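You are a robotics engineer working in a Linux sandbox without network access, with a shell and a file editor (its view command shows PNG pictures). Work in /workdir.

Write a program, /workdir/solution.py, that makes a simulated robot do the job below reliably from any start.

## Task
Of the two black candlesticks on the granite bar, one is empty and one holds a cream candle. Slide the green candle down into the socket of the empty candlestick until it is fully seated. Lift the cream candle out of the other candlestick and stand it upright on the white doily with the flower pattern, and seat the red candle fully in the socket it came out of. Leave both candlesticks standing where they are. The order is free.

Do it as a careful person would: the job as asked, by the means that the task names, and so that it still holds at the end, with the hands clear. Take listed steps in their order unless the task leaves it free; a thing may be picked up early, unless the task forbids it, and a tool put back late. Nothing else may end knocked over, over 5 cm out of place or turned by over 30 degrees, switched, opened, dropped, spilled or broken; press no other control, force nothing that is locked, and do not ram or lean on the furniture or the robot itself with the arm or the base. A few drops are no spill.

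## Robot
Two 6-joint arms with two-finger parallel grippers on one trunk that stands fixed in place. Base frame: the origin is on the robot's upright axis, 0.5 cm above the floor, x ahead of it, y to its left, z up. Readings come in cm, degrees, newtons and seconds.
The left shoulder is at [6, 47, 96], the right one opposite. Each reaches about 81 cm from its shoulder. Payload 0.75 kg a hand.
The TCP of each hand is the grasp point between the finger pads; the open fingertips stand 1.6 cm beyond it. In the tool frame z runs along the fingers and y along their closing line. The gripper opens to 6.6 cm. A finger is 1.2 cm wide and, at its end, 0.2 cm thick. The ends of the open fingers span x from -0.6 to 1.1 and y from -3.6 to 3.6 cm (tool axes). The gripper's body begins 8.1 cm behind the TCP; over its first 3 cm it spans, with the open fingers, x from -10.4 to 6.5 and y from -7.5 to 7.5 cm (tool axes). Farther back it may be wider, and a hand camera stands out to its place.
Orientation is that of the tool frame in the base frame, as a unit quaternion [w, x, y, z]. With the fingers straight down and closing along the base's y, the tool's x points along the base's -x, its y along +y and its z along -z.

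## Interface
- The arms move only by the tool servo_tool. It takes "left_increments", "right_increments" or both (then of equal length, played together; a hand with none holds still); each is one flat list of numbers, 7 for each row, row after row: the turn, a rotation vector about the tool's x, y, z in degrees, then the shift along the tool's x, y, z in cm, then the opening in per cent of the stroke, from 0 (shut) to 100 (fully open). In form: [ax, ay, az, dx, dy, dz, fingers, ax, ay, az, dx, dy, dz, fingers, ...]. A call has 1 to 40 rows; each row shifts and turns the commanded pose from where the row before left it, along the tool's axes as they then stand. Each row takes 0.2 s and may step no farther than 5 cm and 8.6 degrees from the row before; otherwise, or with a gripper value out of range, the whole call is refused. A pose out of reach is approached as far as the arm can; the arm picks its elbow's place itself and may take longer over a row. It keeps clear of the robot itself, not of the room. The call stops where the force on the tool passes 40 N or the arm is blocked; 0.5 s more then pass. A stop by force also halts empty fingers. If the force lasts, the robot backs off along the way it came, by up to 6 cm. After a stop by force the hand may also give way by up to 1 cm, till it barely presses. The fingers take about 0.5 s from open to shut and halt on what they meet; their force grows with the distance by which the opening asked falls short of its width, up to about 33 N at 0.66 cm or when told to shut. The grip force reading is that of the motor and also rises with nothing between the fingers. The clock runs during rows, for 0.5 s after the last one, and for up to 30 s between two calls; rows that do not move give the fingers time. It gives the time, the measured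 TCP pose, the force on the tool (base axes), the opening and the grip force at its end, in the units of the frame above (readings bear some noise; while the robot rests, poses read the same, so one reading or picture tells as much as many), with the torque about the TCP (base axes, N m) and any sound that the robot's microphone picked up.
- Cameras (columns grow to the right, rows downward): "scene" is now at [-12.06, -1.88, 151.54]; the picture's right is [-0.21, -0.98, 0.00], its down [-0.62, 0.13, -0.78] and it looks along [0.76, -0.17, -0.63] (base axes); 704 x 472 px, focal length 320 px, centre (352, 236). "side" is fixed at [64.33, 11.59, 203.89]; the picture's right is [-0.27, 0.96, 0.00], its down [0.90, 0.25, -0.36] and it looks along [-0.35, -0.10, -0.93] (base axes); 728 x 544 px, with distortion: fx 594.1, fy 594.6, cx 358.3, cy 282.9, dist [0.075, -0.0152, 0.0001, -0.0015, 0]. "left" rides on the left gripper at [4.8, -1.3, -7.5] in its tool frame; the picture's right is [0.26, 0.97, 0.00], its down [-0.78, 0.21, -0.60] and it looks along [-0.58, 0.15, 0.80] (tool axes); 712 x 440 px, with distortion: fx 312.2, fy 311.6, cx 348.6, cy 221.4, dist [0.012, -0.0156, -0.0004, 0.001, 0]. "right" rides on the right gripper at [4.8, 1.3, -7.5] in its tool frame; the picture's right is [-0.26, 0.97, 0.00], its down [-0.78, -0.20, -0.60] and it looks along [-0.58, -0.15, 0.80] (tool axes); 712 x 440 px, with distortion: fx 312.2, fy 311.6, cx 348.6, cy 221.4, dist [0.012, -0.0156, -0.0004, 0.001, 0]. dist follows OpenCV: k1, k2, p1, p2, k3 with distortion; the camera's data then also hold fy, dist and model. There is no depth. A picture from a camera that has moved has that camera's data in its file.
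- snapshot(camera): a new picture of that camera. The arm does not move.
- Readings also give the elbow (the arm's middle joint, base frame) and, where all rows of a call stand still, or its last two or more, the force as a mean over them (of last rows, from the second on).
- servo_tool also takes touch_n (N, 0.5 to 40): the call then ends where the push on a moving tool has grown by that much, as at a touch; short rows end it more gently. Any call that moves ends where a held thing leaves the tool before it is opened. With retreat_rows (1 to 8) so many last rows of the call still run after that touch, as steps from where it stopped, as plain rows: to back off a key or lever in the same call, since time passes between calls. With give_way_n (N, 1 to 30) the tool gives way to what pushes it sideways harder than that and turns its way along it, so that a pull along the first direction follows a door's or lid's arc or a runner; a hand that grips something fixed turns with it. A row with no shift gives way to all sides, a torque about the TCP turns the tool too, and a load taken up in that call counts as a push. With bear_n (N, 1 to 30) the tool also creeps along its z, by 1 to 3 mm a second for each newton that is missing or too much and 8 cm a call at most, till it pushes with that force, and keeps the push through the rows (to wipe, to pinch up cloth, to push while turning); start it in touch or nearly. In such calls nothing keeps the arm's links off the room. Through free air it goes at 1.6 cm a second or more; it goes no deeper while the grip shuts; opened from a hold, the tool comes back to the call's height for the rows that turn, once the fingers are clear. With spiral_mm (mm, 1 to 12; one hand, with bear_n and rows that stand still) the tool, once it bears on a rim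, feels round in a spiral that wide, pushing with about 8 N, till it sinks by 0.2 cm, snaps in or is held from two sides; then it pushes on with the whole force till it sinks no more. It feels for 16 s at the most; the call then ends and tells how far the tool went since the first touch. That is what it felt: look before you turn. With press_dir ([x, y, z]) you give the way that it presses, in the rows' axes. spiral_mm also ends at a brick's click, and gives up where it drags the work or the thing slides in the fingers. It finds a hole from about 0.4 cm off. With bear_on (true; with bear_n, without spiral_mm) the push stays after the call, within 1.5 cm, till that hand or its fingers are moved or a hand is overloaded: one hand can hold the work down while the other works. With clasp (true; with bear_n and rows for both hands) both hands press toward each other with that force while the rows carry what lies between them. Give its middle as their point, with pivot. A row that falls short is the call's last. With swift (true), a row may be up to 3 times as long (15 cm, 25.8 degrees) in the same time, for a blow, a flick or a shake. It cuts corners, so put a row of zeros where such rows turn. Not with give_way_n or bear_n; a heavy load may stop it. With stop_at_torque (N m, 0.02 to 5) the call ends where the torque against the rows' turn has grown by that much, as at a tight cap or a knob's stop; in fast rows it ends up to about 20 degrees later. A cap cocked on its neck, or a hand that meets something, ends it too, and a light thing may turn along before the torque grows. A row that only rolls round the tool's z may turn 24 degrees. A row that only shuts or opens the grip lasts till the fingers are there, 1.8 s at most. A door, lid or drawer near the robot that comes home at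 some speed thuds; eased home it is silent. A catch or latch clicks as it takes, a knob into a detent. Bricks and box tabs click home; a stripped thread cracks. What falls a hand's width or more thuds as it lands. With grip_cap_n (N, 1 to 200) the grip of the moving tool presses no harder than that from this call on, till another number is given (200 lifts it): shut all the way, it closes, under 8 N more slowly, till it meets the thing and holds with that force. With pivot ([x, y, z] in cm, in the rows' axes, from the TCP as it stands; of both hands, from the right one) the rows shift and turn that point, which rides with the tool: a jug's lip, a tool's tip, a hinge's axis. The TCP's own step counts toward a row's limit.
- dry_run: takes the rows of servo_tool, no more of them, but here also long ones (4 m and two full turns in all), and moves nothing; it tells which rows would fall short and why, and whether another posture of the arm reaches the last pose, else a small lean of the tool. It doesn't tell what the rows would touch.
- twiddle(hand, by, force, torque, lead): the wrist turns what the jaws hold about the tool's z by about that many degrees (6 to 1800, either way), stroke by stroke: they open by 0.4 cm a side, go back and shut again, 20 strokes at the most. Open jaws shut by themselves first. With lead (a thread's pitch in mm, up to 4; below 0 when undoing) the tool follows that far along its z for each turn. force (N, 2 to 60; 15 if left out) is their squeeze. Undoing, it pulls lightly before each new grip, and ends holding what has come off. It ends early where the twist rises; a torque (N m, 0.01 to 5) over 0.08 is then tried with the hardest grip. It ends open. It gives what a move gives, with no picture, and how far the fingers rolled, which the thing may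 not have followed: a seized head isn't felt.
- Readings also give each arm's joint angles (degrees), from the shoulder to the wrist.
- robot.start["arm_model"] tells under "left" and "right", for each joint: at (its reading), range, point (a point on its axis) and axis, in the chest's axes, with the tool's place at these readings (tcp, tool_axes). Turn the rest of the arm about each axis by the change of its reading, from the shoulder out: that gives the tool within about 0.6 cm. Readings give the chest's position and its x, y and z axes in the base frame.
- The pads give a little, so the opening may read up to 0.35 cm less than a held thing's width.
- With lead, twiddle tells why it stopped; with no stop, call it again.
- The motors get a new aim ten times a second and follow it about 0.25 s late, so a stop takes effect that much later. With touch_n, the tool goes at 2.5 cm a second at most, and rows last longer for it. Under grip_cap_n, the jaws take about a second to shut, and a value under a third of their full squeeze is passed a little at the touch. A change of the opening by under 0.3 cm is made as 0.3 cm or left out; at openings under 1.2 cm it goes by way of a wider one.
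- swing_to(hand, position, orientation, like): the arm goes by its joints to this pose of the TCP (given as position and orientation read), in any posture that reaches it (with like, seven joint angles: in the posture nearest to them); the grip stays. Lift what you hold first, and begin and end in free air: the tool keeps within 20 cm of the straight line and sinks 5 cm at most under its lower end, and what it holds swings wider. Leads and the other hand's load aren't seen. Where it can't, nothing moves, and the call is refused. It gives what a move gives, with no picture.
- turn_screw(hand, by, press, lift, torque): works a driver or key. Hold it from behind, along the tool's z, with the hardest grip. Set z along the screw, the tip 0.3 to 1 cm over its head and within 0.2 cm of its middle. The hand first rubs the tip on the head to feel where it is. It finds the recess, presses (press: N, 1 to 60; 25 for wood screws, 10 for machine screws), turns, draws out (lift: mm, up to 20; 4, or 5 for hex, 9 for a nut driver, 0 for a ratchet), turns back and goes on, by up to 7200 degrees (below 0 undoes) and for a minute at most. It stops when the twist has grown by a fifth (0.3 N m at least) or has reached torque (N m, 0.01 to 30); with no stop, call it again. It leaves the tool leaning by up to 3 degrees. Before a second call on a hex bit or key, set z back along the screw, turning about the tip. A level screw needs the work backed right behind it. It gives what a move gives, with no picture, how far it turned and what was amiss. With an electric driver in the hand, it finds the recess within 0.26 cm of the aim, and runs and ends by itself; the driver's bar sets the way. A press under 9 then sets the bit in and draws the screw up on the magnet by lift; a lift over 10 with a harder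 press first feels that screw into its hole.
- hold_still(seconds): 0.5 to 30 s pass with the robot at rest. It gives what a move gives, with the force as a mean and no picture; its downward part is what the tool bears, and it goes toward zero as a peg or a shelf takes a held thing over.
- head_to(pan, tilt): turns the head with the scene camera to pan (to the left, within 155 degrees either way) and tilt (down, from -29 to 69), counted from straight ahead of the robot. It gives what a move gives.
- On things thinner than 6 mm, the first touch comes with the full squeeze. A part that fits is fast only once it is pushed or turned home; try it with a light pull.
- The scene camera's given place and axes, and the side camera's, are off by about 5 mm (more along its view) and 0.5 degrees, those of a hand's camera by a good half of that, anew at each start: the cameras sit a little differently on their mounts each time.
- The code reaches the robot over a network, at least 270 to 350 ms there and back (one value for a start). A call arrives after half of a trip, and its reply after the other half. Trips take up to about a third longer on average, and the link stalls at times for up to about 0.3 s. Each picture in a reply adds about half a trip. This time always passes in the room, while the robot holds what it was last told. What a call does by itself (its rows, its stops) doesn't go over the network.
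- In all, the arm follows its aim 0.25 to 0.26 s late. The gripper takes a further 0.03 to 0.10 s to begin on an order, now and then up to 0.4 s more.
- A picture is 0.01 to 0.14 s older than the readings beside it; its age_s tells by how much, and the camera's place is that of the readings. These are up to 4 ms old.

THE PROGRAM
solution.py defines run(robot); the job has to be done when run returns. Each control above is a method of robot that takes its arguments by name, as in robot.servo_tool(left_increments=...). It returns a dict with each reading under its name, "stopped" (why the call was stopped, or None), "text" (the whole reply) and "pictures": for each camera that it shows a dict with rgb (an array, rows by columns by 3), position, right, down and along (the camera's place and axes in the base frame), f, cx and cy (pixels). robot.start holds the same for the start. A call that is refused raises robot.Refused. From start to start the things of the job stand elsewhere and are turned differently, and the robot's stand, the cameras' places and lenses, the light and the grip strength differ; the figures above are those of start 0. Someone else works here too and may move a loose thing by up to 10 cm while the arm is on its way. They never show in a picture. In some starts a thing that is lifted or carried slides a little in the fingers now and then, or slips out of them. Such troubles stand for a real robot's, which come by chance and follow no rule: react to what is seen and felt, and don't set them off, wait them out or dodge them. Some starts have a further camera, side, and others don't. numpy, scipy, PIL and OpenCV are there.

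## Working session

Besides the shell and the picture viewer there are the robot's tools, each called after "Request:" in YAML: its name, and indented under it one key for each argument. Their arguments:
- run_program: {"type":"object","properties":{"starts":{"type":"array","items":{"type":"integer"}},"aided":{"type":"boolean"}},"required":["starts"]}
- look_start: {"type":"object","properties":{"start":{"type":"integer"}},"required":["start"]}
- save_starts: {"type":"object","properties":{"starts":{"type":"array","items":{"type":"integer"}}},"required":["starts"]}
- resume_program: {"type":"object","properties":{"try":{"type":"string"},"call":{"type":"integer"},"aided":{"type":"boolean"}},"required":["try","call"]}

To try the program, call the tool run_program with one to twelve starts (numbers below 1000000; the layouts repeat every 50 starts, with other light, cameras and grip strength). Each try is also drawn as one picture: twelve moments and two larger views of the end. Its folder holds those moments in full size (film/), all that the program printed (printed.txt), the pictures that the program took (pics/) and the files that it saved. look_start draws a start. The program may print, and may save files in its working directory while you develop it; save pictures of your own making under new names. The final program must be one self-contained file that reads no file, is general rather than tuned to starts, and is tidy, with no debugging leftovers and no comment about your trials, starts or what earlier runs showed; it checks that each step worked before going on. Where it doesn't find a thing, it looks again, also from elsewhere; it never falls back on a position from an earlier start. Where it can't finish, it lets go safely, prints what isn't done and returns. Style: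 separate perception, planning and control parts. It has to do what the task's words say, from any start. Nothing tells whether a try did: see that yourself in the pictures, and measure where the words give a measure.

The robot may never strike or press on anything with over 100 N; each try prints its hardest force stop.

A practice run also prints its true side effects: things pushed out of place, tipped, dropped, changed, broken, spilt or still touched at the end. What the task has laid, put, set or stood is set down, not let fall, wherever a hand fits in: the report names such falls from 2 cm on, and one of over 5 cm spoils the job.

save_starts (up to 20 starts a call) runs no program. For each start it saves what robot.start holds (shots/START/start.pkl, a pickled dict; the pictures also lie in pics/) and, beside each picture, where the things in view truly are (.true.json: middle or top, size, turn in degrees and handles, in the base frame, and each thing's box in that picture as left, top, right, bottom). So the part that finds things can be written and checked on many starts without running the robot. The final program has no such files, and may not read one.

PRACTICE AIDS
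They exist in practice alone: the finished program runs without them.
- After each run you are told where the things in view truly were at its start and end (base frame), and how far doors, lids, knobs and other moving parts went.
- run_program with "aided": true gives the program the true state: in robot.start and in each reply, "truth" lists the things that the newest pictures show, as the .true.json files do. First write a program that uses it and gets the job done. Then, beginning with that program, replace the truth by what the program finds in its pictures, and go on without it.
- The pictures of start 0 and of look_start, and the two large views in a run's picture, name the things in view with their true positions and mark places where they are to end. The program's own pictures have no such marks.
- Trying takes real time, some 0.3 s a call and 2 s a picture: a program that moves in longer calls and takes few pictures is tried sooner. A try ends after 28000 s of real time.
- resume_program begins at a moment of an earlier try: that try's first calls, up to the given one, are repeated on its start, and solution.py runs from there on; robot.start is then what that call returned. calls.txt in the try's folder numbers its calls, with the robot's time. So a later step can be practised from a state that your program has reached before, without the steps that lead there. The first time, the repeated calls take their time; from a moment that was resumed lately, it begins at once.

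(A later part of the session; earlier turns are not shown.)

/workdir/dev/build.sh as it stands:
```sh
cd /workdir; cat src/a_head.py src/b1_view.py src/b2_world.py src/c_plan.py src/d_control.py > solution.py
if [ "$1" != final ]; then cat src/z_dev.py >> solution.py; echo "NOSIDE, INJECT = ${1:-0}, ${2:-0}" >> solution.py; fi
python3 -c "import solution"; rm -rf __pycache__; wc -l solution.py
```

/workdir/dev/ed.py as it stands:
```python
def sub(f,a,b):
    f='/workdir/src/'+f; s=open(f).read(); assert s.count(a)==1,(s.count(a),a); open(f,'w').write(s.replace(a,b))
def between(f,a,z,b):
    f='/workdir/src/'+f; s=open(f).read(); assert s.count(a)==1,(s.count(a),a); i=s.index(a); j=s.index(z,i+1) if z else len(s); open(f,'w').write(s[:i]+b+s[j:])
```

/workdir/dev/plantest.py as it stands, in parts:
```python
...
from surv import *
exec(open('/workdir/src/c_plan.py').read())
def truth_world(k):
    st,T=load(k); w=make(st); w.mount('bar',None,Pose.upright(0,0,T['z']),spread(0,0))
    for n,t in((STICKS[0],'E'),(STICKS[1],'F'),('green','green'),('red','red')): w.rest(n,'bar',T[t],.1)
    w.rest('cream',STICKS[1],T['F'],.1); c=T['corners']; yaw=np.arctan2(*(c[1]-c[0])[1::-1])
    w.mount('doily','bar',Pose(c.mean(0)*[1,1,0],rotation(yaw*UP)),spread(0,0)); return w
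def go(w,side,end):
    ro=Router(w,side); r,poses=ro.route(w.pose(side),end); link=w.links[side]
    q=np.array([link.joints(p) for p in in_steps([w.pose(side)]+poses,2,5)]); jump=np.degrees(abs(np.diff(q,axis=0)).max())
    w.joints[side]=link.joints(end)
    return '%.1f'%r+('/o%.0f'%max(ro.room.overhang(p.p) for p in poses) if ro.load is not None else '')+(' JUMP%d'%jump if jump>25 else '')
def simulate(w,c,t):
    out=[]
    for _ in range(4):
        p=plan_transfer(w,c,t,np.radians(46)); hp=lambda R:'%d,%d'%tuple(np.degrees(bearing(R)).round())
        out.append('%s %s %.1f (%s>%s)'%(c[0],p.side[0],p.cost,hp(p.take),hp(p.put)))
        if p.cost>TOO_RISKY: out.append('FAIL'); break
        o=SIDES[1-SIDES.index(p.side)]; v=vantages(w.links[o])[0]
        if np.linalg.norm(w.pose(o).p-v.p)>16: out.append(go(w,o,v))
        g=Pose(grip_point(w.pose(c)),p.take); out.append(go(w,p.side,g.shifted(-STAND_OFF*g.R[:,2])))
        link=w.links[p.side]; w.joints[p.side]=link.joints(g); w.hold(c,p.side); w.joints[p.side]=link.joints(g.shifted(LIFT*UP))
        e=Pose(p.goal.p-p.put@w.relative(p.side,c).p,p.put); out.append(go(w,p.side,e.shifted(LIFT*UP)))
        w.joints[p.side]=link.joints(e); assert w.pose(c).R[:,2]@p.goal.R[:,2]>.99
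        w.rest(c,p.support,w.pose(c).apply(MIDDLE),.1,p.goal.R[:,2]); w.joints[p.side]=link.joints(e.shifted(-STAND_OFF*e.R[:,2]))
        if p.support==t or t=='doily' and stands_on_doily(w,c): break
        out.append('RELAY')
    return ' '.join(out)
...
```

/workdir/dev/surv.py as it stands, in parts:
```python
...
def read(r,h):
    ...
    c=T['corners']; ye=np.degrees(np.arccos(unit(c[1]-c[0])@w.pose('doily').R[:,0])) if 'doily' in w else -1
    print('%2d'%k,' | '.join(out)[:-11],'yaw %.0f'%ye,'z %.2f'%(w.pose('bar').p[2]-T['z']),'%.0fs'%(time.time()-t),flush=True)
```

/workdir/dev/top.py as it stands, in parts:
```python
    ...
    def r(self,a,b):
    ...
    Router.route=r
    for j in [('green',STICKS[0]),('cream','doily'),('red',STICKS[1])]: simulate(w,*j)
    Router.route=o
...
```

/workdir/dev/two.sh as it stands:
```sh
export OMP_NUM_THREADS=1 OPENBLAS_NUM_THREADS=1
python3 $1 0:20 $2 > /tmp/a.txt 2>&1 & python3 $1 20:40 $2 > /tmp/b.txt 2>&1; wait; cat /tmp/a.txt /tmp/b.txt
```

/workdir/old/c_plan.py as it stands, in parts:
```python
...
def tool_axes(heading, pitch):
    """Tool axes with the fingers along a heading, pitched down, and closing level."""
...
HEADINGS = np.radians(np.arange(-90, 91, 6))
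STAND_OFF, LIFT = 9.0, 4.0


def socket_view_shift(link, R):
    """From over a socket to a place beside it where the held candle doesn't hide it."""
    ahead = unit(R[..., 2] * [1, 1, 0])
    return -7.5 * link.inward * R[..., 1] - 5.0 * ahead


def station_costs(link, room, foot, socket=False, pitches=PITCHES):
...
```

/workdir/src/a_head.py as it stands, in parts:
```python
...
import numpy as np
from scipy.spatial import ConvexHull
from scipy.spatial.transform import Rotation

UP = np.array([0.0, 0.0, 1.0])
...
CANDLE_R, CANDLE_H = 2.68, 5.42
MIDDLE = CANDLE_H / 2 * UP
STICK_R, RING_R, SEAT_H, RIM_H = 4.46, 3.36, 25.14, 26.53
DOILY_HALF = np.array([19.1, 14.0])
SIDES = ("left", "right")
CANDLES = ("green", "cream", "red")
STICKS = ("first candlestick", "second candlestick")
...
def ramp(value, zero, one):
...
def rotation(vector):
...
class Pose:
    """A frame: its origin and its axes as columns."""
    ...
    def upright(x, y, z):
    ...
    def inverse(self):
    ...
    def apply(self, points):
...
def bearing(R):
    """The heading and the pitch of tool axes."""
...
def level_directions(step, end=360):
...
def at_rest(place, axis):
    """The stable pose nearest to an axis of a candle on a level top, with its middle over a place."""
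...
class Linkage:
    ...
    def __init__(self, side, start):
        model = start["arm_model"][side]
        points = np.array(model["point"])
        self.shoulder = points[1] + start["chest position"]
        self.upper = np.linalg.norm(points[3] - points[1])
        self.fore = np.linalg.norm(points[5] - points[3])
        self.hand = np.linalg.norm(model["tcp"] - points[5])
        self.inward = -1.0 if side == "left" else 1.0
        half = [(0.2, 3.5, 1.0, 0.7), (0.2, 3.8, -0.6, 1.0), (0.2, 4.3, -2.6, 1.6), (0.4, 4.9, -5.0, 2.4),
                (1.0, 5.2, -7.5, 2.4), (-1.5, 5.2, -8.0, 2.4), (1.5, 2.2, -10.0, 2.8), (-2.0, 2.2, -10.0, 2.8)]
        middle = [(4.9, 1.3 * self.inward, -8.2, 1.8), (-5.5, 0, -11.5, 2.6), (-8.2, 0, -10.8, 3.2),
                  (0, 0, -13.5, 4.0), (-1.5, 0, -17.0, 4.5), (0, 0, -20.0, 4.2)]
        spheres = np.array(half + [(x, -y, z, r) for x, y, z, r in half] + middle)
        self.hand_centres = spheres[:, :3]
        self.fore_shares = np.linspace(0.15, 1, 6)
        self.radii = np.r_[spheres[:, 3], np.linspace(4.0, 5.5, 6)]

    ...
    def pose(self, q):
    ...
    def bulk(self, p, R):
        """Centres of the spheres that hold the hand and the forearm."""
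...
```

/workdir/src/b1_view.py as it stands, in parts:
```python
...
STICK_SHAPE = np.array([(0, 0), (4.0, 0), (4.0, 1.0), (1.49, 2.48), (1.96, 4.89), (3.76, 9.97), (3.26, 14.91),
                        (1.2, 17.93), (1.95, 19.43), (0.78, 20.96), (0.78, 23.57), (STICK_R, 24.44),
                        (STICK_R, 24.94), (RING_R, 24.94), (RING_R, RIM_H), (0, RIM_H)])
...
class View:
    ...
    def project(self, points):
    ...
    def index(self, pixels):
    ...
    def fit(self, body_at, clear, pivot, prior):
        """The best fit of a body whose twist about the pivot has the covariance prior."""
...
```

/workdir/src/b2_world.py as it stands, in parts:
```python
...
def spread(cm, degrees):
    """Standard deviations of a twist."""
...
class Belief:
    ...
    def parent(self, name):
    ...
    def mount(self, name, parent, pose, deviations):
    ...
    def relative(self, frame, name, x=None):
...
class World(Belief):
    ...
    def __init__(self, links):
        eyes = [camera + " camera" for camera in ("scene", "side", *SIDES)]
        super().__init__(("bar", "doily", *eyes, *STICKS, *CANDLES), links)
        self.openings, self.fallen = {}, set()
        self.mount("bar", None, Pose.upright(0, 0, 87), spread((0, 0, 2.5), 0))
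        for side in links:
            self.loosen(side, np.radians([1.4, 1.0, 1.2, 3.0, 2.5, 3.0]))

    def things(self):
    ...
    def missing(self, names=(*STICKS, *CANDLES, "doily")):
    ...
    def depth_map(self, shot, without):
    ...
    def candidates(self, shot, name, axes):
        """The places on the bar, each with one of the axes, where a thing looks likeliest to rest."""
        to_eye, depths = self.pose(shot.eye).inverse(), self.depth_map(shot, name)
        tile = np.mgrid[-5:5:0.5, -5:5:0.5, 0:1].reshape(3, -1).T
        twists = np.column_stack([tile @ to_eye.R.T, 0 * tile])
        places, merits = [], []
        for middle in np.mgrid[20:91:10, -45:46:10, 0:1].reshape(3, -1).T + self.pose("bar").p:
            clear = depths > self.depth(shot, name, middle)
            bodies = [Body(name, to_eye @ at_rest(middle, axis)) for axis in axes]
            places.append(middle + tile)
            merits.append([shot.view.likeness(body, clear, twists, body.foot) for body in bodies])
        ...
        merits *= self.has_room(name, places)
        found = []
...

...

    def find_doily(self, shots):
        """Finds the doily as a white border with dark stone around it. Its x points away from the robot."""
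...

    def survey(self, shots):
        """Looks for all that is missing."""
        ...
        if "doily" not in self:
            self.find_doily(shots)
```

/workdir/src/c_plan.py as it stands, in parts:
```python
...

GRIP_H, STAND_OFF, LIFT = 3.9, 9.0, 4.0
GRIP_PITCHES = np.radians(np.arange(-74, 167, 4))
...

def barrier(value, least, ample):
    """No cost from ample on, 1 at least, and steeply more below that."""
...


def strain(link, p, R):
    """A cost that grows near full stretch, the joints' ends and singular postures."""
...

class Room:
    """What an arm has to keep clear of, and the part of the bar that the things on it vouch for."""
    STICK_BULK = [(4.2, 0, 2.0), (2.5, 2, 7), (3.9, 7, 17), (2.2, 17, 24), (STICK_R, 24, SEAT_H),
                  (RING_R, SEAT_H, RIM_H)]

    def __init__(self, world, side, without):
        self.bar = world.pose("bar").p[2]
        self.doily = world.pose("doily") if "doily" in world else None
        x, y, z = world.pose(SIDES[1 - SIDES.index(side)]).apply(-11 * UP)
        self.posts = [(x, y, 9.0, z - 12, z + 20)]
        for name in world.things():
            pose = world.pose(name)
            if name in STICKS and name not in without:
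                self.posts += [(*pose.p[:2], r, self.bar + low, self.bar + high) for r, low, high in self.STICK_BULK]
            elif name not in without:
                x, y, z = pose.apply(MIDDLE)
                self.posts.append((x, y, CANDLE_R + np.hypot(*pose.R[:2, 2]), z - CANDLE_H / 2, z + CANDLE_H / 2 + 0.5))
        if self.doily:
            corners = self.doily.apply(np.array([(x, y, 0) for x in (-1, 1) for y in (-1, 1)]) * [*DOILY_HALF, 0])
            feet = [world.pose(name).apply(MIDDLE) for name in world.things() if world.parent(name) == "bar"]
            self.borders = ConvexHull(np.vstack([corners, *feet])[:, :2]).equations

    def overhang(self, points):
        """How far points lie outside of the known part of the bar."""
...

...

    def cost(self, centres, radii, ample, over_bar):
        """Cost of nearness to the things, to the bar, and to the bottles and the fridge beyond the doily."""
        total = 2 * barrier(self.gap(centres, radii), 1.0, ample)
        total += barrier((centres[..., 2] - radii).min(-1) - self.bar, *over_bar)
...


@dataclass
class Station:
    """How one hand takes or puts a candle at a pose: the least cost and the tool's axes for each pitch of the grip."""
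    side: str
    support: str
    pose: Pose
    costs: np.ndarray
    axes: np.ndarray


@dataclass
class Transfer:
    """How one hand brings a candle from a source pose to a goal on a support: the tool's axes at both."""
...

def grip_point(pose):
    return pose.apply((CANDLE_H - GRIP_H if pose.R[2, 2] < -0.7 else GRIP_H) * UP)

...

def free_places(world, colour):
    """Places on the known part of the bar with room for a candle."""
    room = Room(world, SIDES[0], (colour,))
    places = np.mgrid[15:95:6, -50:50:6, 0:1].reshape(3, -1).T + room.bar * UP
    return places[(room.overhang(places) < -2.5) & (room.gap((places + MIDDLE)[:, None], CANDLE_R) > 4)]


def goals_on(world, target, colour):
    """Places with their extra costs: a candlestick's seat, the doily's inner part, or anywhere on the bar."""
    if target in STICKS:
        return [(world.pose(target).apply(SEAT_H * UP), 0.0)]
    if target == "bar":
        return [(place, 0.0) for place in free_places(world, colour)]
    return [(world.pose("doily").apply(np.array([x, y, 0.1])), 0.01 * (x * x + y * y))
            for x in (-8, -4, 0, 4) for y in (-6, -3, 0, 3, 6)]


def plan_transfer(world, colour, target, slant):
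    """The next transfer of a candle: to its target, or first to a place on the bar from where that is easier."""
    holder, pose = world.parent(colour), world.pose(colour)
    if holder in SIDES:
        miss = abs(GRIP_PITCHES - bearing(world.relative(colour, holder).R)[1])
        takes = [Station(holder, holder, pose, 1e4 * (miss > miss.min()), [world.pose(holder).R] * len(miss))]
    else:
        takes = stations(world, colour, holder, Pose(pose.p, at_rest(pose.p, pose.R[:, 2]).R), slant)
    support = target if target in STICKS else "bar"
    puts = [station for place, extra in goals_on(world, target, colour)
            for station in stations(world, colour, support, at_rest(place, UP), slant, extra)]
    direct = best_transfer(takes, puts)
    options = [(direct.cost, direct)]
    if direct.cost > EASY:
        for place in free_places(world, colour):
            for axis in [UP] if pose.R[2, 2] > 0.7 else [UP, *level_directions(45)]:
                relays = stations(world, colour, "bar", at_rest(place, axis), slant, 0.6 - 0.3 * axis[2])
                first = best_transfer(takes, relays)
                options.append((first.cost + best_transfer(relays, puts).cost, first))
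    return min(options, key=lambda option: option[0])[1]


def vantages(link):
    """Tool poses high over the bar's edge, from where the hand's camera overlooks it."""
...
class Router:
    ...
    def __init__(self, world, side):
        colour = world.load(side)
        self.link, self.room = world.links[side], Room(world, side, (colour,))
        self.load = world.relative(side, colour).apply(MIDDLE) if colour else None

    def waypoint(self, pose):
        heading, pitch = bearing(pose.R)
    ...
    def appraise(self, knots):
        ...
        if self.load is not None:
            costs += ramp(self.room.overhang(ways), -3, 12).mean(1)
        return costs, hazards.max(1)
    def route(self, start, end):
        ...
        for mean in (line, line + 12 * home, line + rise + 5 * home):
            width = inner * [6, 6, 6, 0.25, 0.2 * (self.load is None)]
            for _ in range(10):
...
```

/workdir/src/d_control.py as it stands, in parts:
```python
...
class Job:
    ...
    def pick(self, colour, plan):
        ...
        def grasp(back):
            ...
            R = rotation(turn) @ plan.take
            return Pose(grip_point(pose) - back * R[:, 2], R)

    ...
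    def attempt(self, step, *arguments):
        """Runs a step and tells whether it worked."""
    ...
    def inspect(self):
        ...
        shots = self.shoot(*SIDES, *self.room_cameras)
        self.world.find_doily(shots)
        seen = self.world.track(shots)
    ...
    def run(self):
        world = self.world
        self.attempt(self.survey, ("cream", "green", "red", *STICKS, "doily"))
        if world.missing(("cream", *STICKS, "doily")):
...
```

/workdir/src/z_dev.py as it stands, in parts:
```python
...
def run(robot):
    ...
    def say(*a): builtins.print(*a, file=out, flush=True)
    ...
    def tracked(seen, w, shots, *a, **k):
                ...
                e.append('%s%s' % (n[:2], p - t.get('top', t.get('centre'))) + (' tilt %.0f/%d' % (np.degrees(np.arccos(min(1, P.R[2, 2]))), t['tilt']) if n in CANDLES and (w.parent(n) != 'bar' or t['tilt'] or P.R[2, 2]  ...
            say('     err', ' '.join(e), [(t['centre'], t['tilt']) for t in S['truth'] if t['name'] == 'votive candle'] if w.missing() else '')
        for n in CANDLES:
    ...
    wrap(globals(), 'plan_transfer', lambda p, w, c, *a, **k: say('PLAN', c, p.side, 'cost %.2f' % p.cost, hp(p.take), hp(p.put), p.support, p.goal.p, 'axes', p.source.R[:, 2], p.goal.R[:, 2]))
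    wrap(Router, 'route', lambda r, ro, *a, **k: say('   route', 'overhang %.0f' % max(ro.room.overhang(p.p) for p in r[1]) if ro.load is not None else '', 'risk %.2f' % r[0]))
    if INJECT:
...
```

View /workdir/dev/m.png

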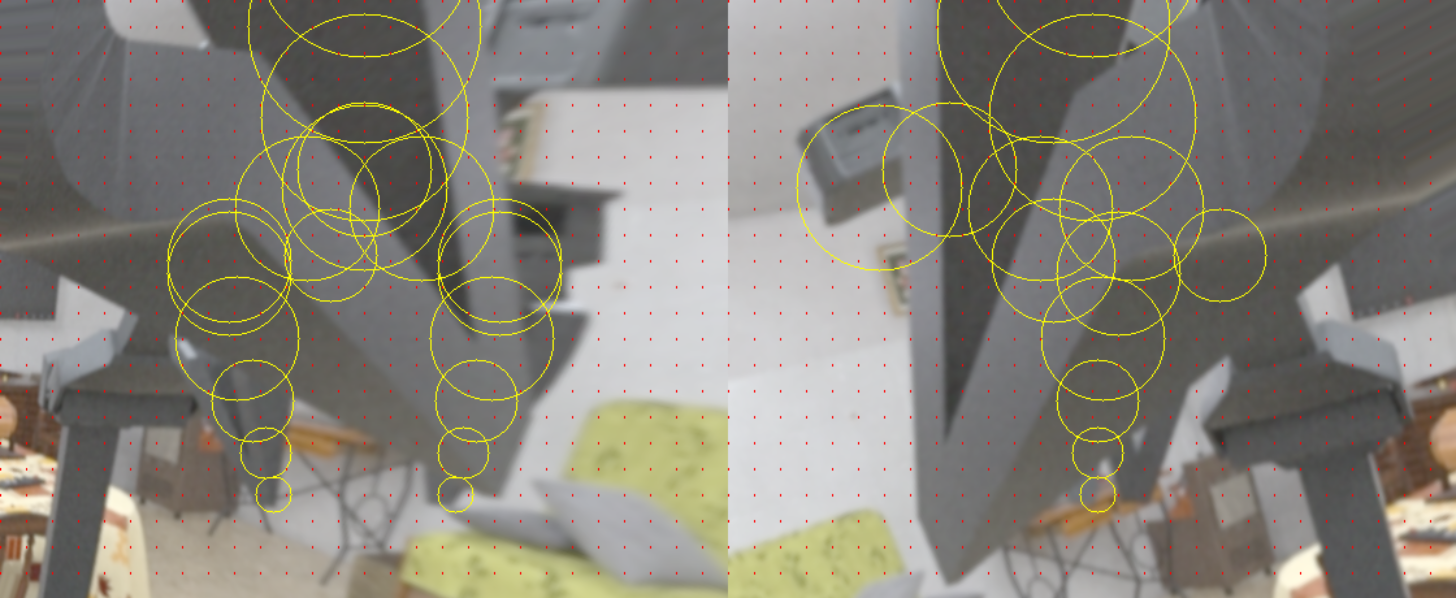

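```bash
cd /workdir/dev && python3 - <<'E'
from ed import *
between('a_head.py','        half = [(0.2','        middle = [','''        half = [(0.25, 3.2, 1.0, 0.75), (0.2, 3.5, -0.6, 1.0), (0.2, 3.8, -2.6, 1.6), (0.4, 4.3, -5.2, 2.3),
                (1.0, 5.1, -7.8, 2.4), (-1.5, 5.1, -8.0, 2.4), (1.5, 2.2, -10.0, 2.8), (-2.0, 2.2, -10.0, 2.8)]
''')
sub('a_head.py','from scipy.spatial import ConvexHull\n','')
sub('a_head.py','SIDES = (','BAR_END_R, BAR_HALF_WIDTH = 24.5, 21.0\nSIDES = (')
f='b2_world.py'
sub(f,'super().__init__(("bar", "doily",','super().__init__(("bar", "bar end", "doily",')
between(f,'    def find_doily(self','    def survey(self','''    def find_bar_and_doily(self, shots):
        """Finds the doily as a white border on dark stone, and the bar's end as a dark half disc before it."""
        grid = np.moveaxis(np.mgrid[0:120, -70:70, 0:1][..., 0], 0, -1) + self.pose("bar").p
        light, weight = np.zeros((2, *grid.shape[:2]), np.float32)
        for shot in shots:
            at = shot.view.index(shot.view.project(self.pose(shot.eye).inverse().apply(grid)))
            clear = self.depth_map(shot, None)[at] > 999
            light += clear * ramp(shot.view.tone[at].min(-1) ** 2 / shot.view.white, 0.3, 0.95)
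            weight += clear

        def best_contrast(pale, dark):
            pale, dark = (cv2.filter2D(light, -1, band) / (cv2.filter2D(weight, -1, band) + 20)
                          for band in (np.float32(pale), np.float32(dark)))
            return (pale - dark).max(), grid.reshape(-1, 3)[(pale - dark).argmax()] * [1, 1, 0]

        offsets = np.moveaxis(np.mgrid[-27:28, -27:28, 0:1][..., 0], 0, -1)
        fits = []
        for R in rotation(np.radians(np.arange(0, 180, 2))[:, None] * UP):
            inset = (DOILY_HALF - abs(offsets @ R)[..., :2]).min(-1)
            fits.append((*best_contrast(abs(inset - 2.5) < 2.5, abs(inset + 1.5) < 1.5), R))
        contrast, place, R = max(fits, key=lambda fit: fit[0])
        if contrast > 0.5:
            doily = Pose(place, R if place @ R[:, 0] > 0 else R * [-1, -1, 1])
            inset = np.where(offsets @ doily.R[:, 0] < 5, BAR_END_R - np.linalg.norm(offsets, axis=-1), np.inf)
            _, place = best_contrast(abs(inset + 1.5) < 1.5, abs(inset - 1.5) < 1.5)
            self.mount("doily", "bar", doily, spread(0, 0))
            self.mount("bar end", "bar", Pose(place, doily.R), spread(0, 0))

    def inset(self, points):
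        """How far points lie inside of the bar's edge."""
        x, y, _ = np.moveaxis(self.pose("bar end").inverse().apply(points), -1, 0)
        return np.maximum(BAR_END_R - np.hypot(x, y), BAR_HALF_WIDTH - np.hypot(np.minimum(x, 0), y))

''')
sub(f,'            self.find_doily(shots)','            self.find_bar_and_doily(shots)')
sub('d_control.py','self.world.find_doily(shots)','self.world.find_bar_and_doily(shots)')
sub(f,'''        for middle in np.mgrid[20:91:10, -45:46:10, 0:1].reshape(3, -1).T + self.pose("bar").p:
''','''        middles = np.mgrid[20:91:10, -45:46:10, 0:1].reshape(3, -1).T + self.pose("bar").p
        for middle in middles[self.inset(middles) > -6] if "bar end" in self else middles:
''')
f='c_plan.py'
between(f,'class Room:','    def cost(self, centres','''class Room:
    """What an arm has to keep clear of."""
    STICK_GAPS = 0.1 * cv2.distanceTransform(
        cv2.fillPoly(np.ones((400, 200), np.uint8), [np.int32(np.round(10 * STICK_SHAPE))], 0), cv2.DIST_L2, 5)

    def __init__(self, world, side, without):
        self.bar = world.pose("bar").p[2]
        self.doily = world.pose("doily") if "doily" in world else None
        poses = {name: world.pose(name) for name in world.things() if name not in without}
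        self.sticks = [poses[name].p for name in STICKS if name in poses]
        self.balls = [(poses[name].apply(MIDDLE), 3.3) for name in CANDLES if name in poses]
        self.balls.append((world.pose(SIDES[1 - SIDES.index(side)]).apply(-10 * UP), 11.0))

    def gap(self, centres, radii):
        """The least distance between a set of spheres and the things."""
        gaps = [np.linalg.norm(centres - centre, axis=-1) - radius for centre, radius in self.balls]
        for foot in self.sticks:
            x, y, z = np.moveaxis(10 * (centres - foot), -1, 0)
            gaps.append(self.STICK_GAPS[z.clip(0, 399).astype(int), np.hypot(x, y).clip(0, 199).astype(int)])
        return (np.min(gaps, axis=0) - radii).min(-1)

''')
sub(f,'barrier(self.gap(centres, radii), 1.0, ample)','barrier(self.gap(centres, radii), 1.2, ample)')
sub(f,'''    """Places on the known part of the bar with room for a candle."""''','''    """Places well inside of the bar's edge with room for a candle."""''')
sub(f,'(room.overhang(places) < -2.5)','(world.inset(places) > 6)')
sub(f,'np.mgrid[15:95:6, -50:50:6, 0:1]','np.mgrid[18:80:6, -42:43:6, 0:1]')
sub(f,'self.link, self.room = world.links[side], Room(world, side, (colour,))','self.world, self.link, self.room = world, world.links[side], Room(world, side, (colour,))')
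sub(f,'costs += ramp(self.room.overhang(ways), -3, 12).mean(1)','costs += 3 * (ramp(self.world.inset(ways[..., :3]), 16, -4) ** 2).mean(1)')
sub('a_head.py','CANDLES = ("green", "cream", "red")','CANDLES = ("cream", "green", "red")')
sub('d_control.py','self.attempt(self.survey, ("cream", "green", "red", *STICKS, "doily"))','self.attempt(self.survey, world.missing())')
sub('z_dev.py',"'overhang %.0f' % max(ro.room.overhang(p.p) for p in r[1])","'inset %.0f' % min(ro.world.inset(p.p) for p in r[1])")
import re
s=open('plantest.py').read()
s=s.replace("'/o%.0f'%max(ro.room.overhang(p.p) for p in poses)","'/i%.0f'%min(w.inset(p.p) for p in poses)")
s=s.replace("spread(0,0)); return w","spread(0,0)); w.mount('bar end','bar',w.mounts['doily'][1]@Pose.upright(-25,4,0),spread(0,0)); return w")
s=s.replace("[('green',STICKS[0]),('cream','doily'),","[('cream','doily'),('green',STICKS[0]),")
open('plantest.py','w').write(s)
s=open('top.py').read().replace("[('green',STICKS[0]),('cream','doily'),","[('cream','doily'),('green',STICKS[0]),"); open('top.py','w').write(s)
s=open('surv.py').read()
s=s.replace("print('%2d'%k,' | '.join(out)[:-11],","print('%2d'%k,' '.join(o[:6] for o in out),w.relative('doily','bar end').p[:2].round(),")
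open('surv.py','w').write(s)
E
cd /workdir && bash dev/build.sh 1 && bash dev/two.sh dev/surv.py scene | cut -c1-90; bash dev/two.sh dev/plantest.py plain | cut -d'|' -f2 | cat -n | awk '$4>0.6'
```

```text
1404 solution.py
 0 fi 0.8 se 0.7 cr 0.7 gr 0.7 re XXX do 1.6 [-105.   26.] yaw 1 z -0.21 3s
 1 fi 1.0 se 1.1 cr 1.1 gr 1.0 re 1.1 do 1.4 [-11.  13.] yaw 1 z 0.26 3s
 2 fi 0.5 se 0.5 cr 0.5 gr 0.5 re 0.6 do 0.9 [-40. -61.] yaw 3 z 0.09 3s
 3 fi 0.6 se 0.6 cr 0.6 gr 0.7 re 0.9 do 1.2 [-22. -69.] yaw 2 z 0.54 3s
 4 fi 1.2 se 1.4 cr 1.2 gr 1.2 re 1.5 do 1.8 [-27.   0.] yaw 3 z -0.08 3s
 5 fi 0.7 se 0.7 cr 0.7 gr 0.7 re 0.7 do 1.4 [-7. 69.] yaw 2 z 0.00 2s
 6 fi 0.3 se 0.1 cr 0.1 gr 0.3 re 0.2 do 0.4 [-26.   2.] yaw 1 z 0.64 2s
 7 fi 1.0 se 1.3 cr 1.0 gr 1.1 re 1.1 do 1.6 [-26.   1.] yaw 1 z 0.76 2s
 8 fi 0.6 se 0.7 cr 0.6 gr 0.6 re 0.7 do 0.6 [-27.  -0.] yaw 4 z 1.10 3s
 9 fi 1.1 se 1.2 cr 1.1 gr 1.3 re 1.0 do 0.6 [  4. -82.] yaw 3 z -0.40 3s
10 fi 1.4 se 1.6 cr 1.4 gr 1.4 re 1.6 do 2.7 [-28.   1.] yaw 2 z -0.02 3s
11 fi 0.9 se 0.7 cr 0.7 gr 0.9 re 0.9 do 0.7 [-88.  21.] yaw 2 z 0.57 2s
12 fi 1.0 se 1.1 cr 1.0 gr 1.0 re 1.2 do 1.4 [-27.   2.] yaw 1 z 0.07 3s
13 fi 0.1 se 0.1 cr 0.1 gr 0.1 re 0.3 do 0.1 [-26.   1.] yaw 3 z -0.32 2s
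14 fi 0.9 se 0.8 cr 0.8 gr 0.9 re 1.1 do 1.9 [-28.   1.] yaw 1 z 0.18 3s
15 fi 0.8 se 0.8 cr 0.8 gr 0.9 re 0.9 do 0.4 [-101.   14.] yaw 1 z 0.62 3s
16 fi 1.8 se 1.6 cr 1.6 gr 1.7 re 1.8 do 1.8 [-26.   1.] yaw 2 z 0.76 2s
17 fi 1.3 se 1.3 cr 1.3 gr 1.1 re 1.3 do 1.9 [-99.  12.] yaw 1 z 0.61 2s
18 fi 0.9 se 1.0 cr 0.9 gr 0.9 re 1.0 do 1.7 [-26.   2.] yaw 2 z -0.49 3s
19 fi 0.5 se 0.3 cr 0.5 gr 0.4 re 0.4 do 0.7 [-26.   2.] yaw 1 z 0.60 3s
20 fi 0.9 se 0.7 cr 0.7 gr 0.8 re 0.9 do 1.1 [ -5. -81.] yaw 2 z -0.36 3s
21 fi 0.9 se 0.9 cr 0.9 gr 0.9 re 0.9 do 1.0 [-27.   1.] yaw 2 z -0.04 3s
22 fi 0.4 se 0.5 cr 0.4 gr 0.4 re 0.5 do 0.6 [-28.   0.] yaw 2 z -0.16 3s
23 fi 0.9 se 1.1 cr 0.9 gr 0.8 re 1.1 do 1.6 [-27.   2.] yaw 3 z -0.33 3s
24 fi 0.3 se 0.3 cr 0.3 gr 0.2 re 0.4 do 1.1 [-27.   1.] yaw 2 z 0.55 3s
25 fi 0.4 se 0.4 cr 0.4 gr 0.5 re 0.5 do 1.1 [-28.   2.] yaw 1 z 0.20 3s
26 fi 0.8 se 0.8 cr 0.8 gr 0.9 re 1.1 do 1.8 [-27.   2.] yaw 1 z -0.02 3s
27 fi 0.7 se 0.6 cr 0.6 gr 0.8 re 0.5 do 1.2 [-26.   1.] yaw 2 z -0.04 2s
28 fi 0.8 se 0.7 cr 0.7 gr 0.9 re 0.9 do 0.8 [-27.   1.] yaw 1 z -0.48 2s
29 fi 0.9 se 0.9 cr 0.9 gr 0.9 re 0.9 do 0.8 [-27.   1.] yaw 1 z -0.55 3s
30 fi 1.4 se 1.2 cr 1.2 gr 1.2 re 1.4 do 1.6 [-26.   3.] yaw 0 z 0.43 3s
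31 fi 0.9 se 0.6 cr 0.6 gr 0.7 re 0.7 do 1.5 [-27.   2.] yaw 1 z -0.30 2s
32 fi 1.3 se 0.8 cr 0.8 gr 1.1 re 1.0 do 2.1 [-28.   2.] yaw 1 z -0.06 3s
33 fi 0.7 se 0.6 cr 0.6 gr 0.6 re 0.9 do 1.0 [-26.   2.] yaw 2 z 0.01 2s
34 fi 1.5 se 1.7 cr 1.5 gr 1.6 re 1.7 do 2.2 [-28.   3.] yaw 0 z 0.43 3s
35 fi 0.7 se 0.6 cr 0.6 gr 0.5 re 0.7 do 1.3 [-27.   1.] yaw 2 z -0.35 3s
36 fi 0.4 se 0.4 cr 0.4 gr 0.3 re 0.5 do 0.6 [-83.  16.] yaw 1 z 0.03 3s
37 fi 0.6 se 0.8 cr 0.6 gr 0.7 re 0.8 do 0.5 [ -8. -86.] yaw 0 z 0.07 3s
38 fi 0.1 se 0.3 cr 0.3 gr 0.3 re 0.1 do 0.3 [-27.  -0.] yaw 2 z -0.30 2s
39 fi 0.2 se 0.3 cr 0.2 gr 0.3 re 0.1 do 0.2 [-26.   2.] yaw 1 z 0.50 3s
     2	 g l 0.8 (-36,38>-36,38) 0.0 0.3 0.6/i9 
     4	 g l 1.4 (-66,30>-36,30) 0.0 0.2 0.8/i9 
     6	 g l 0.7 (-90,26>-42,26) 0.0 0.1 1.4/i8 
    16	 g r 1.7 (-12,26>42,26) 0.3 2.2/i0 
    17	 g l 0.9 (-96,42>-36,42) 0.0 0.5 0.9/i9 
    18	 g r 2.9 (0,26>66,26) 0.1 2.4/i7 
    20	 g l 0.9 (-78,26>-30,26) 0.0 0.1 1.7/i11 
    28	 g l 1.2 (-84,26>-42,26) 0.0 0.1 2.2/i4 
    30	 g l 2.2 (-66,46>-42,46) 0.0 0.4 1.3/i6 
```

```bash
cd /workdir/dev && python3 - <<'E'
from ed import *
f='b2_world.py'
sub(f,'def best_contrast(pale, dark):','def best_contrast(pale, dark, allowed=True):')
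sub(f,'''            return (pale - dark).max(), grid.reshape(-1, 3)[(pale - dark).argmax()] * [1, 1, 0]''','''            contrast = (pale - dark) * allowed
            return contrast.max(), grid.reshape(-1, 3)[contrast.argmax()] * [1, 1, 0]''')
sub(f,'''            _, place = best_contrast(abs(inset + 1.5) < 1.5, abs(inset - 1.5) < 1.5)''','''            near = np.linalg.norm((grid - place)[..., :2], axis=-1) < DOILY_HALF[0] + BAR_END_R
            _, place = best_contrast(abs(inset + 1.5) < 1.5, abs(inset - 1.5) < 1.5, near)''')
E
cd /workdir && bash dev/build.sh 1 && bash dev/two.sh dev/surv.py scene | grep -o "\[.*\]" | tr -d '\n'; echo; bash dev/two.sh dev/plantest.py fallen
```

```text
1406 solution.py
[-27.   1.][-11.  13.][-27.   1.][-28.   1.][-27.   0.][-27.   1.][-26.   2.][-26.   1.][-27.  -0.][-26.   1.][-28.   1.][-27.   2.][-27.   2.][-26.   1.][-28.   1.][-26.   2.][-26.   1.][-27.   4.][-26.   2.][-26.   2.][-26.   1.][-27.   1.][-28.   0.][-27.   2.][-27.   1.][-28.   2.][-27.   2.][-26.   1.][-27.   1.][-27.   1.][-26.   3.][-27.   2.][-28.   2.][-26.   2.][-28.   3.][-27.   1.][-26.   1.][-26.   3.][-27.  -0.][-26.   2.]
0 gap 1.1 c l 43.4 (120,146>-45,56) FAIL 1s
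1 gap 1.0 g l 72.5 (89,132>-36,42) FAIL 1s
2 gap 4.4 r r 1.8 (120,44>45,44) 0.3 0.3/i-2 RELAY r l 2.9 (45,124>-72,34) 0.0 2.0 0.2/i6 RELAY r r 0.7 (60,46>48,46) 0.0 1.1 0.3/i6 4s
3 gap 5.2 c r 1.2 (-112,132>36,42) 0.2 0.1/i3 1s
4 gap 1.9 g l 2.9 (163,128>-42,38) 0.2 1.2/i2 1s
5 gap 1.0 r r 24.8 (-8,44>0,44) FAIL 1s
6 gap 3.7 c r 5.1 (153,112>54,22) 1.0 0.6/i-10 2s
7 gap 4.1 g l 3.1 (19,56>-135,56) 1.4 0.5/i7 RELAY g l 0.7 (-135,132>-30,42) 0.5 0.6/i7 2s
8 gap 3.0 r r 4.3 (51,44>45,44) 0.1 0.2/i-2 RELAY r l 2.4 (45,128>-54,38) 0.0 1.1 0.7/i4 4s
9 gap 8.2 c r 1.0 (-129,132>72,42) 0.2 0.0/i2 1s
10 gap 0.7 g l 2.6 (-162,126>0,36) 0.1 0.9/i1 RELAY g l 2.4 (0,112>-24,22) 2.0 0.6/i6 3s
11 gap 5.3 r r 32.9 (174,116>60,26) FAIL 1s
12 gap 6.0 c r 70.5 (-151,104>180,104) FAIL 1s
13 gap 1.6 g l 67.6 (-59,100>180,100) FAIL 1s
14 gap 5.6 r r 0.9 (-87,132>48,42) 0.2 0.2/i-4 1s
15 gap 7.0 c r 3.3 (159,80>90,80) 0.3 0.1/i15 RELAY c r 0.8 (90,132>42,42) 0.2 0.0/i17 4s
16 gap 1.2 g l 26.3 (16,40>-90,40) FAIL 1s
17 gap 9.7 r r 3.4 (17,88>-90,88) 0.1 0.3/i7 RELAY r r 1.2 (-90,132>48,42) 0.2 0.1/i4 2s
18 gap 11.9 c r 1116.5 (-78,132>36,42) FAIL 1s
19 gap 12.9 g l 1.9 (-55,56>45,56) 0.1 0.0/i7 RELAY g l 1.2 (45,112>-30,22) 0.1 1.0/i7 2s
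20 gap 10.0 r r 17.3 (-102,138>45,48) FAIL 1s
21 gap 10.8 c r 1183.2 (105,112>60,22) FAIL 1s
22 gap 6.0 g r 2.9 (5,68>90,68) 0.6 0.5/i6 RELAY g l 64.4 (90,136>-42,46) FAIL 2s
23 gap 0.6 r r 98.5 (38,40>90,40) FAIL 1s
24 gap 5.1 c l 99.5 (164,108>180,108) FAIL 1s
25 gap 4.1 g l 20.1 (56,116>-18,26) FAIL 1s
26 gap 3.3 r r 19.4 (-86,136>54,46) FAIL 1s
27 gap 6.2 c r 10.3 (156,104>90,104) FAIL 2s
28 gap 5.9 g l 14.7 (113,136>-30,46) FAIL 1s
29 gap 8.6 r r 1.7 (-154,128>54,38) 0.7 0.3/i2 2s
30 gap 13.6 c r 4.1 (-132,142>90,52) 0.2 1.3/i4 RELAY c l 81.6 (90,112>-84,22) FAIL 4s
31 gap 3.7 g l 6.1 (23,32>-45,32) 0.1 0.9/i1 RELAY g l 2.6 (-45,112>-54,22) 2.3 JUMP27 0.7/i3 3s
32 gap 7.4 r r 0.9 (-125,132>60,42) 0.2 0.1/i2 1s
33 gap 2.3 c r 94.4 (-170,132>30,42) FAIL 1s
34 gap 1.9 g l 1.4 (178,120>-42,30) 0.0 1.0/i3 1s
35 gap 5.5 r r 75.9 (8,48>45,48) FAIL 1s
36 gap 3.3 c r 101.3 (81,48>90,48) FAIL 1s
37 gap 4.8 g l 57.0 (100,100>-135,100) FAIL 1s
38 gap 3.8 r r 68.9 (-162,132>60,42) FAIL 1s
39 gap 1.0 c r 40.7 (-73,112>78,22) FAIL 1s
```

```bash
cd /workdir/dev && python3 - <<'E'
from ed import *
f='c_plan.py'
between(f,'GRIP_H, STAND_OFF','def barrier','''STAND_OFF, LIFT = 9.0, 4.0
EASY, TOO_RISKY = 1.5, 12.0
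# The tool's axes in a candle's frame: across its side at any pitch, or on its two ends; and the turns about its axis.
GRIPS = np.concatenate([tool_axes(0.0, np.radians(np.arange(-178, 180, 4))),
                        tool_axes(0.0, 0.0) @ rotation(np.outer([-0.5, 0.5], np.pi * UP))])
SPINS = rotation(np.outer(np.radians(np.arange(0, 360, 6)), UP))


''')
between(f,'@dataclass\nclass Station','@dataclass\nclass Transfer','''@dataclass
class Station:
    """A pose at which a candle is taken or put, with the least cost and the tool's axes for each hand and grip."""
    support: str
    pose: Pose
    costs: np.ndarray
    axes: np.ndarray


''')
between(f,'def grip_point','def free_places','''def grip_point(pose, R):
    """Where a tool with axes R grips a candle: toward the nearer end, or on both ends above the wick."""
    along = pose.R[:, 2] @ R
    return pose.apply(MIDDLE) - 1.2 * np.clip(3 * along[..., 2:], -1, 1) * pose.R[:, 2] + 1.6 * along[..., 1:2] ** 2 * UP


def station(world, colour, support, pose, slant, extra=0.0):
    """Weighs all ways to handle a candle at a pose. Fingers that slant down by about that angle are preferred."""
    every = pose.R @ SPINS @ GRIPS[:, None]
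    usable = (every[..., 2, 2] < -0.2) & (abs(every[..., 2, 1]) < 0.01)
    if support in STICKS:
        usable &= abs(np.degrees(bearing(every)[1]) - 48) < 28
    R = every[usable]
    (heading, pitch), back = bearing(R), -R[..., 2]
    p = grip_point(pose, R) + np.array([0 * back, 0.5 * STAND_OFF * back, STAND_OFF * back, 0 * back + LIFT * UP])
    liking = extra + 0.75 * (np.minimum(pitch, np.pi - pitch) - slant) ** 2 + 0.2 * (pitch > np.pi / 2)
    costs = np.full((len(SIDES), *usable.shape), np.inf)
    for k, side in enumerate(SIDES):
        link, room = world.links[side], Room(world, side, (colour, support))
        x, y, _ = pose.p - link.shoulder
        cost = liking + 0.3 * (1 - np.cos(heading - np.arctan2(y, x))) + strain(link, p, R).max(0)
        fit = cost < TOO_RISKY
        cost[fit] += room.cost(link.bulk(p[:, fit], R[fit]), link.radii, 5.0, (0.6, 1.8)).max(0)
        costs[k, usable] = cost
    return Station(support, pose, costs.min(-1), every[np.arange(len(GRIPS)), costs.argmin(-1)])


def source_station(world, colour, slant):
    """The station where a candle is now; in a hand, only that hand and grip are left."""
    holder, pose = world.parent(colour), world.pose(colour)
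    if holder not in SIDES:
        return station(world, colour, holder, Pose(pose.p, at_rest(pose.p, pose.R[:, 2]).R), slant)
    costs = np.full((len(SIDES), len(GRIPS)), np.inf)
    costs[SIDES.index(holder), np.argmax(GRIPS[:, 2] @ world.relative(holder, colour).R[:, 2])] = 0
    return Station(holder, pose, costs, np.broadcast_to(world.pose(holder).R, (*costs.shape, 3, 3)))


''')
between(f,'def plan_transfer','def vantages','''def plan_transfer(world, colour, target, slant):
    """The first of up to three transfers that bring a candle to its target, by way of the bar if that is easier."""
    source = source_station(world, colour, slant)
    ends = [station(world, colour, target if target in STICKS else "bar", at_rest(place, UP), slant, extra)
            for place, extra in goals_on(world, target, colour)]
    direct = onward = np.array([end.costs for end in ends])
    if (source.costs + direct).min() > EASY:
        axes = [UP] if source.pose.R[2, 2] > 0.7 else [UP, *level_directions(45)]
        ends += [station(world, colour, "bar", at_rest(place, axis), slant, extra + 0.6 - 0.3 * axis[2])
                 for place, extra in goals_on(world, "bar", colour) for axis in axes]
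        relays = np.array([end.costs for end in ends[len(direct):]])
        for _ in range(2):
            onward = np.concatenate([direct, relays + (relays + onward.min(0)).min((1, 2), keepdims=True)])
    totals = source.costs + onward
    k, hand, grip = np.unravel_index(totals.argmin(), totals.shape)
    return Transfer(totals.min(), SIDES[hand], source.pose, source.axes[hand, grip],
                    ends[k].support, ends[k].pose, ends[k].axes[hand, grip])


''')
between(f,'def free_places','def plan_transfer','''def goals_on(world, target, colour):
    """Places with their extra costs: a candlestick's seat, the doily's inner part, or free room on the bar."""
    if target in STICKS:
        return [(world.pose(target).apply(SEAT_H * UP), 0.0)]
    if target == "doily":
        return [(world.pose("doily").apply(np.array([x, y, 0.1])), 0.01 * (x * x + y * y))
                for x in (-8, -4, 0, 4) for y in (-6, -3, 0, 3, 6)]
    places = np.mgrid[18:80:6, -42:43:6, 0:1].reshape(3, -1).T + world.pose("bar").p
    gaps = Room(world, SIDES[0], (colour,)).gap((places + MIDDLE)[:, None], CANDLE_R)
    return [(place, 0.3 * ramp(inset, 16, 7))
            for place, inset, gap in zip(places, world.inset(places), gaps) if inset > 7 and gap > 4]


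''')
sub('d_control.py','grip_point(pose) -','grip_point(pose, R) -')
s=open('plantest.py').read().replace('grip_point(w.pose(c))','grip_point(w.pose(c),p.take)'); open('plantest.py','w').write(s)
E
cd /workdir && bash dev/build.sh 1 && bash dev/two.sh dev/plantest.py fallen;  bash dev/two.sh dev/plantest.py plain | cut -d'|' -f2 | cat -n | awk '$4>0.6'
```

```text
1402 solution.py
0 gap 1.1 c r 11.4 (-114,122>0,32) 0.3 1.0/i-16 RELAY c r 20.6 (0,48>90,48) FAIL 3s
1 gap 1.0 g l 20.0 (-1,66>0,42) FAIL 1s
2 gap 4.4 r r 4.3 (120,48>45,48) 0.2 0.2/i-5 RELAY r l 2.9 (45,120>-84,30) 0.0 1.5 0.1/i8 RELAY r r 1.0 (30,30>48,30) 0.0 0.2 0.5/i5 4s
3 gap 5.2 c r 1.2 (-112,132>36,42) 0.2 0.2/i3 1s
4 gap 1.9 g l 2.9 (163,128>-42,38) 0.2 1.2/i2 1s
5 gap 1.0 r r 5.8 (82,48>0,60) 0.3 1.0/i2 RELAY r r 1.4 (-90,128>66,38) 0.2 0.1/i11 2s
6 gap 3.7 c r 5.1 (153,112>54,22) 1.0 0.6/i-10 2s
7 gap 4.1 g l 4.7 (19,64>-45,64) 1.2 0.5/i6 RELAY g l 0.9 (-45,112>-42,22) 0.5 0.1/i9 2s
8 gap 3.0 r r 6.4 (51,48>0,48) 0.2 0.2/i-1 RELAY r r 5.3 (0,36>45,36) 0.1 0.1/i6 RELAY r l 3.6 (45,132>-54,42) 0.0 0.3 1.4/i2 5s
9 gap 8.2 c r 1.0 (-129,132>72,42) 0.2 0.0/i2 1s
10 gap 0.7 g l 5.7 (12,38>-180,128) 0.2 0.9/i0 RELAY g l 2.4 (0,112>-24,22) 2.0 0.6/i6 4s
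11 gap 5.3 r r 5.7 (84,42>0,36) 0.1 0.3/i-1 RELAY r r 5.1 (180,138>0,72) 0.1 1.3/i-17 RELAY r r 0.8 (-90,132>54,42) 0.5 0.1/i-1 3s
12 gap 6.0 c r 28.2 (119,54>45,48) FAIL 1s
13 gap 1.6 g r 4.7 (31,42>-45,66) 0.1 0.7/i-5 RELAY g r 1.4 (-135,116>54,26) 0.2 1.0/i6 2s
14 gap 5.6 r r 0.9 (-87,132>48,42) 0.2 0.2/i-4 1s
15 gap 7.0 c r 2.3 (69,66>0,60) 0.1 0.1/i16 RELAY c r 0.8 (90,132>42,42) 0.2 0.0/i17 4s
16 gap 1.2 g l 8.5 (-164,108>-180,108) 1.7 1.0/i0 RELAY g l 2.8 (-90,48>0,48) 0.1 0.2/i7 RELAY g l 0.9 (90,132>-36,42) 0.2 0.9/i5 4s
17 gap 9.7 r r 3.2 (107,48>0,60) 0.1 0.1/i6 RELAY r r 1.2 (-90,132>48,42) 0.2 0.1/i4 2s
18 gap 11.9 c r 3.2 (12,48>-45,42) 0.1 0.3/i10 RELAY c r 1.1 (-135,132>36,42) 0.2 0.0/i1 2s
19 gap 12.9 g l 3.3 (35,48>-90,42) 0.1 0.1/i8 RELAY g l 1.4 (180,112>-30,22) 0.1 1.0/i9 2s
20 gap 10.0 r r 5.7 (60,42>-90,132) 0.2 0.1/i5 RELAY r r 3.3 (0,66>90,48) 0.4 0.0/i11 RELAY r r 1.4 (180,112>42,22) 0.8 0.2/i3 3s
21 gap 10.8 c r 15.5 (15,42>135,144) FAIL 1s
22 gap 6.0 g l 3.6 (-85,48>0,42) 0.3 0.0/i8 RELAY g l 1.7 (90,112>-30,22) 0.7 0.4/i0 3s
23 gap 0.6 r r 8.0 (38,52>0,52) 0.2 1.0/i-14 RELAY r r 3.1 (90,54>0,66) 0.2 0.1/i9 RELAY r r 1.0 (-90,132>48,42) 0.2 0.3/i1 3s
24 gap 5.1 c r 18.4 (74,54>90,54) FAIL 1s
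25 gap 4.1 g l 2.9 (-34,36>0,48) 0.1 0.3/i6 RELAY g l 1.1 (90,124>-30,34) 0.5 0.2/i5 2s
26 gap 3.3 r r 3.1 (4,42>0,48) 0.1 0.6/i-5 RELAY r r 1.1 (-90,132>54,42) 0.2 0.3/i-1 2s
27 gap 6.2 c r 3.3 (66,66>45,66) 0.2 0.1/i19 RELAY c r 1.2 (135,124>36,34) 0.2 0.1/i15 3s
28 gap 5.9 g l 9.5 (-67,92>0,92) 1.6 1.5/i5 RELAY g l 0.9 (180,132>-30,42) 0.2 0.3/i5 2s
29 gap 8.6 r r 1.7 (-154,128>54,38) 0.7 0.3/i2 2s
30 gap 13.6 c r 5.9 (42,42>-135,132) 0.2 0.0/i5 RELAY c r 3.4 (-45,48>45,48) 0.3 0.0/i10 RELAY c r 1.5 (-45,48>-108,138) 0.6 0.0/i6 6s
31 gap 3.7 g l 2.9 (-67,42>0,48) 0.1 0.5/i1 RELAY g l 1.0 (90,132>-42,42) 0.2 0.2/i2 2s
32 gap 7.4 r r 0.9 (-125,132>60,42) 0.2 0.1/i2 1s
33 gap 2.3 c r 17.0 (100,84>0,48) FAIL 1s
34 gap 1.9 g l 1.4 (178,120>-42,30) 0.0 1.0/i3 1s
35 gap 5.5 r r 3.8 (98,36>180,138) 0.1 0.2/i-4 RELAY r r 3.6 (0,42>0,24) 0.1 0.9/i9 RELAY r l 3.9 (-90,32>72,122) 0.0 0.1 0.2/i9 RELAY r l 0.4 (-12,30>-54,30) 0.1 1.4/i12 5s
36 gap 3.3 c r 30.0 (-9,60>45,48) FAIL 1s
37 gap 4.8 g l 3.2 (10,60>0,42) 0.8 0.7/i13 RELAY g l 0.9 (90,128>-24,38) 0.2 0.9/i9 2s
38 gap 3.8 r r 4.0 (108,48>90,48) 0.1 0.3/i9 RELAY r r 1.4 (180,112>72,22) 0.8 0.2/i-1 2s
39 gap 1.0 c r 7.6 (-163,102>45,48) 2.8 2.3/i1 RELAY c r 1.3 (-45,40>-114,130) 0.4 0.0/i3 3s
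     2	 g l 0.8 (-36,38>-36,38) 0.0 0.3 0.6/i9 
     4	 g l 1.4 (-66,30>-36,30) 0.0 0.2 0.8/i9 
     6	 g l 0.7 (-90,26>-42,26) 0.0 0.1 1.5/i8 
    16	 g r 1.7 (-12,26>42,26) 0.3 2.2/i0 
    17	 g l 0.9 (-96,42>-36,42) 0.0 0.5 0.9/i9 
    18	 g r 2.9 (0,26>66,26) 0.1 2.4/i7 
    20	 g l 0.9 (-78,26>-30,26) 0.0 0.1 1.7/i11 
    28	 g l 1.1 (-84,26>-42,26) 0.0 0.1 2.2/i4 
    30	 g l 2.2 (-66,46>-42,46) 0.0 0.4 1.3/i6 
```

```bash
cd /workdir/dev && python3 - <<'E'
from ed import *
f='c_plan.py'
sub(f,"0.2 * (self.load is None)]","0.0 if self.upright else 0.2]")
sub(f,'''if colour else None
''','''if colour else None
        self.upright = colour and world.pose(colour).R[2, 2] > 0.9
''')
sub('z_dev.py',"            say('     err',","""            for c in CANDLES:
                if w.parent(c) in SIDES:
                    C = [np.array(t['centre']) for t in S['truth'] if t['name'] == 'votive candle']; K = [np.array(t['top']) for t in S['truth'] if t['name'] == 'candlestick socket']
                    if C and K:
                        C = min(C, key=lambda p: np.linalg.norm(p - w.pose(c).p)); K = min(K, key=lambda p: np.linalg.norm(p - C))
                        if np.linalg.norm((C - K)[:2]) < 2: e.append('TRUE%s' % (C - K - 2.75 * UP))
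            say('     err',""")
E
cd /workdir && bash dev/build.sh 1
```

```text
1409 solution.py
```

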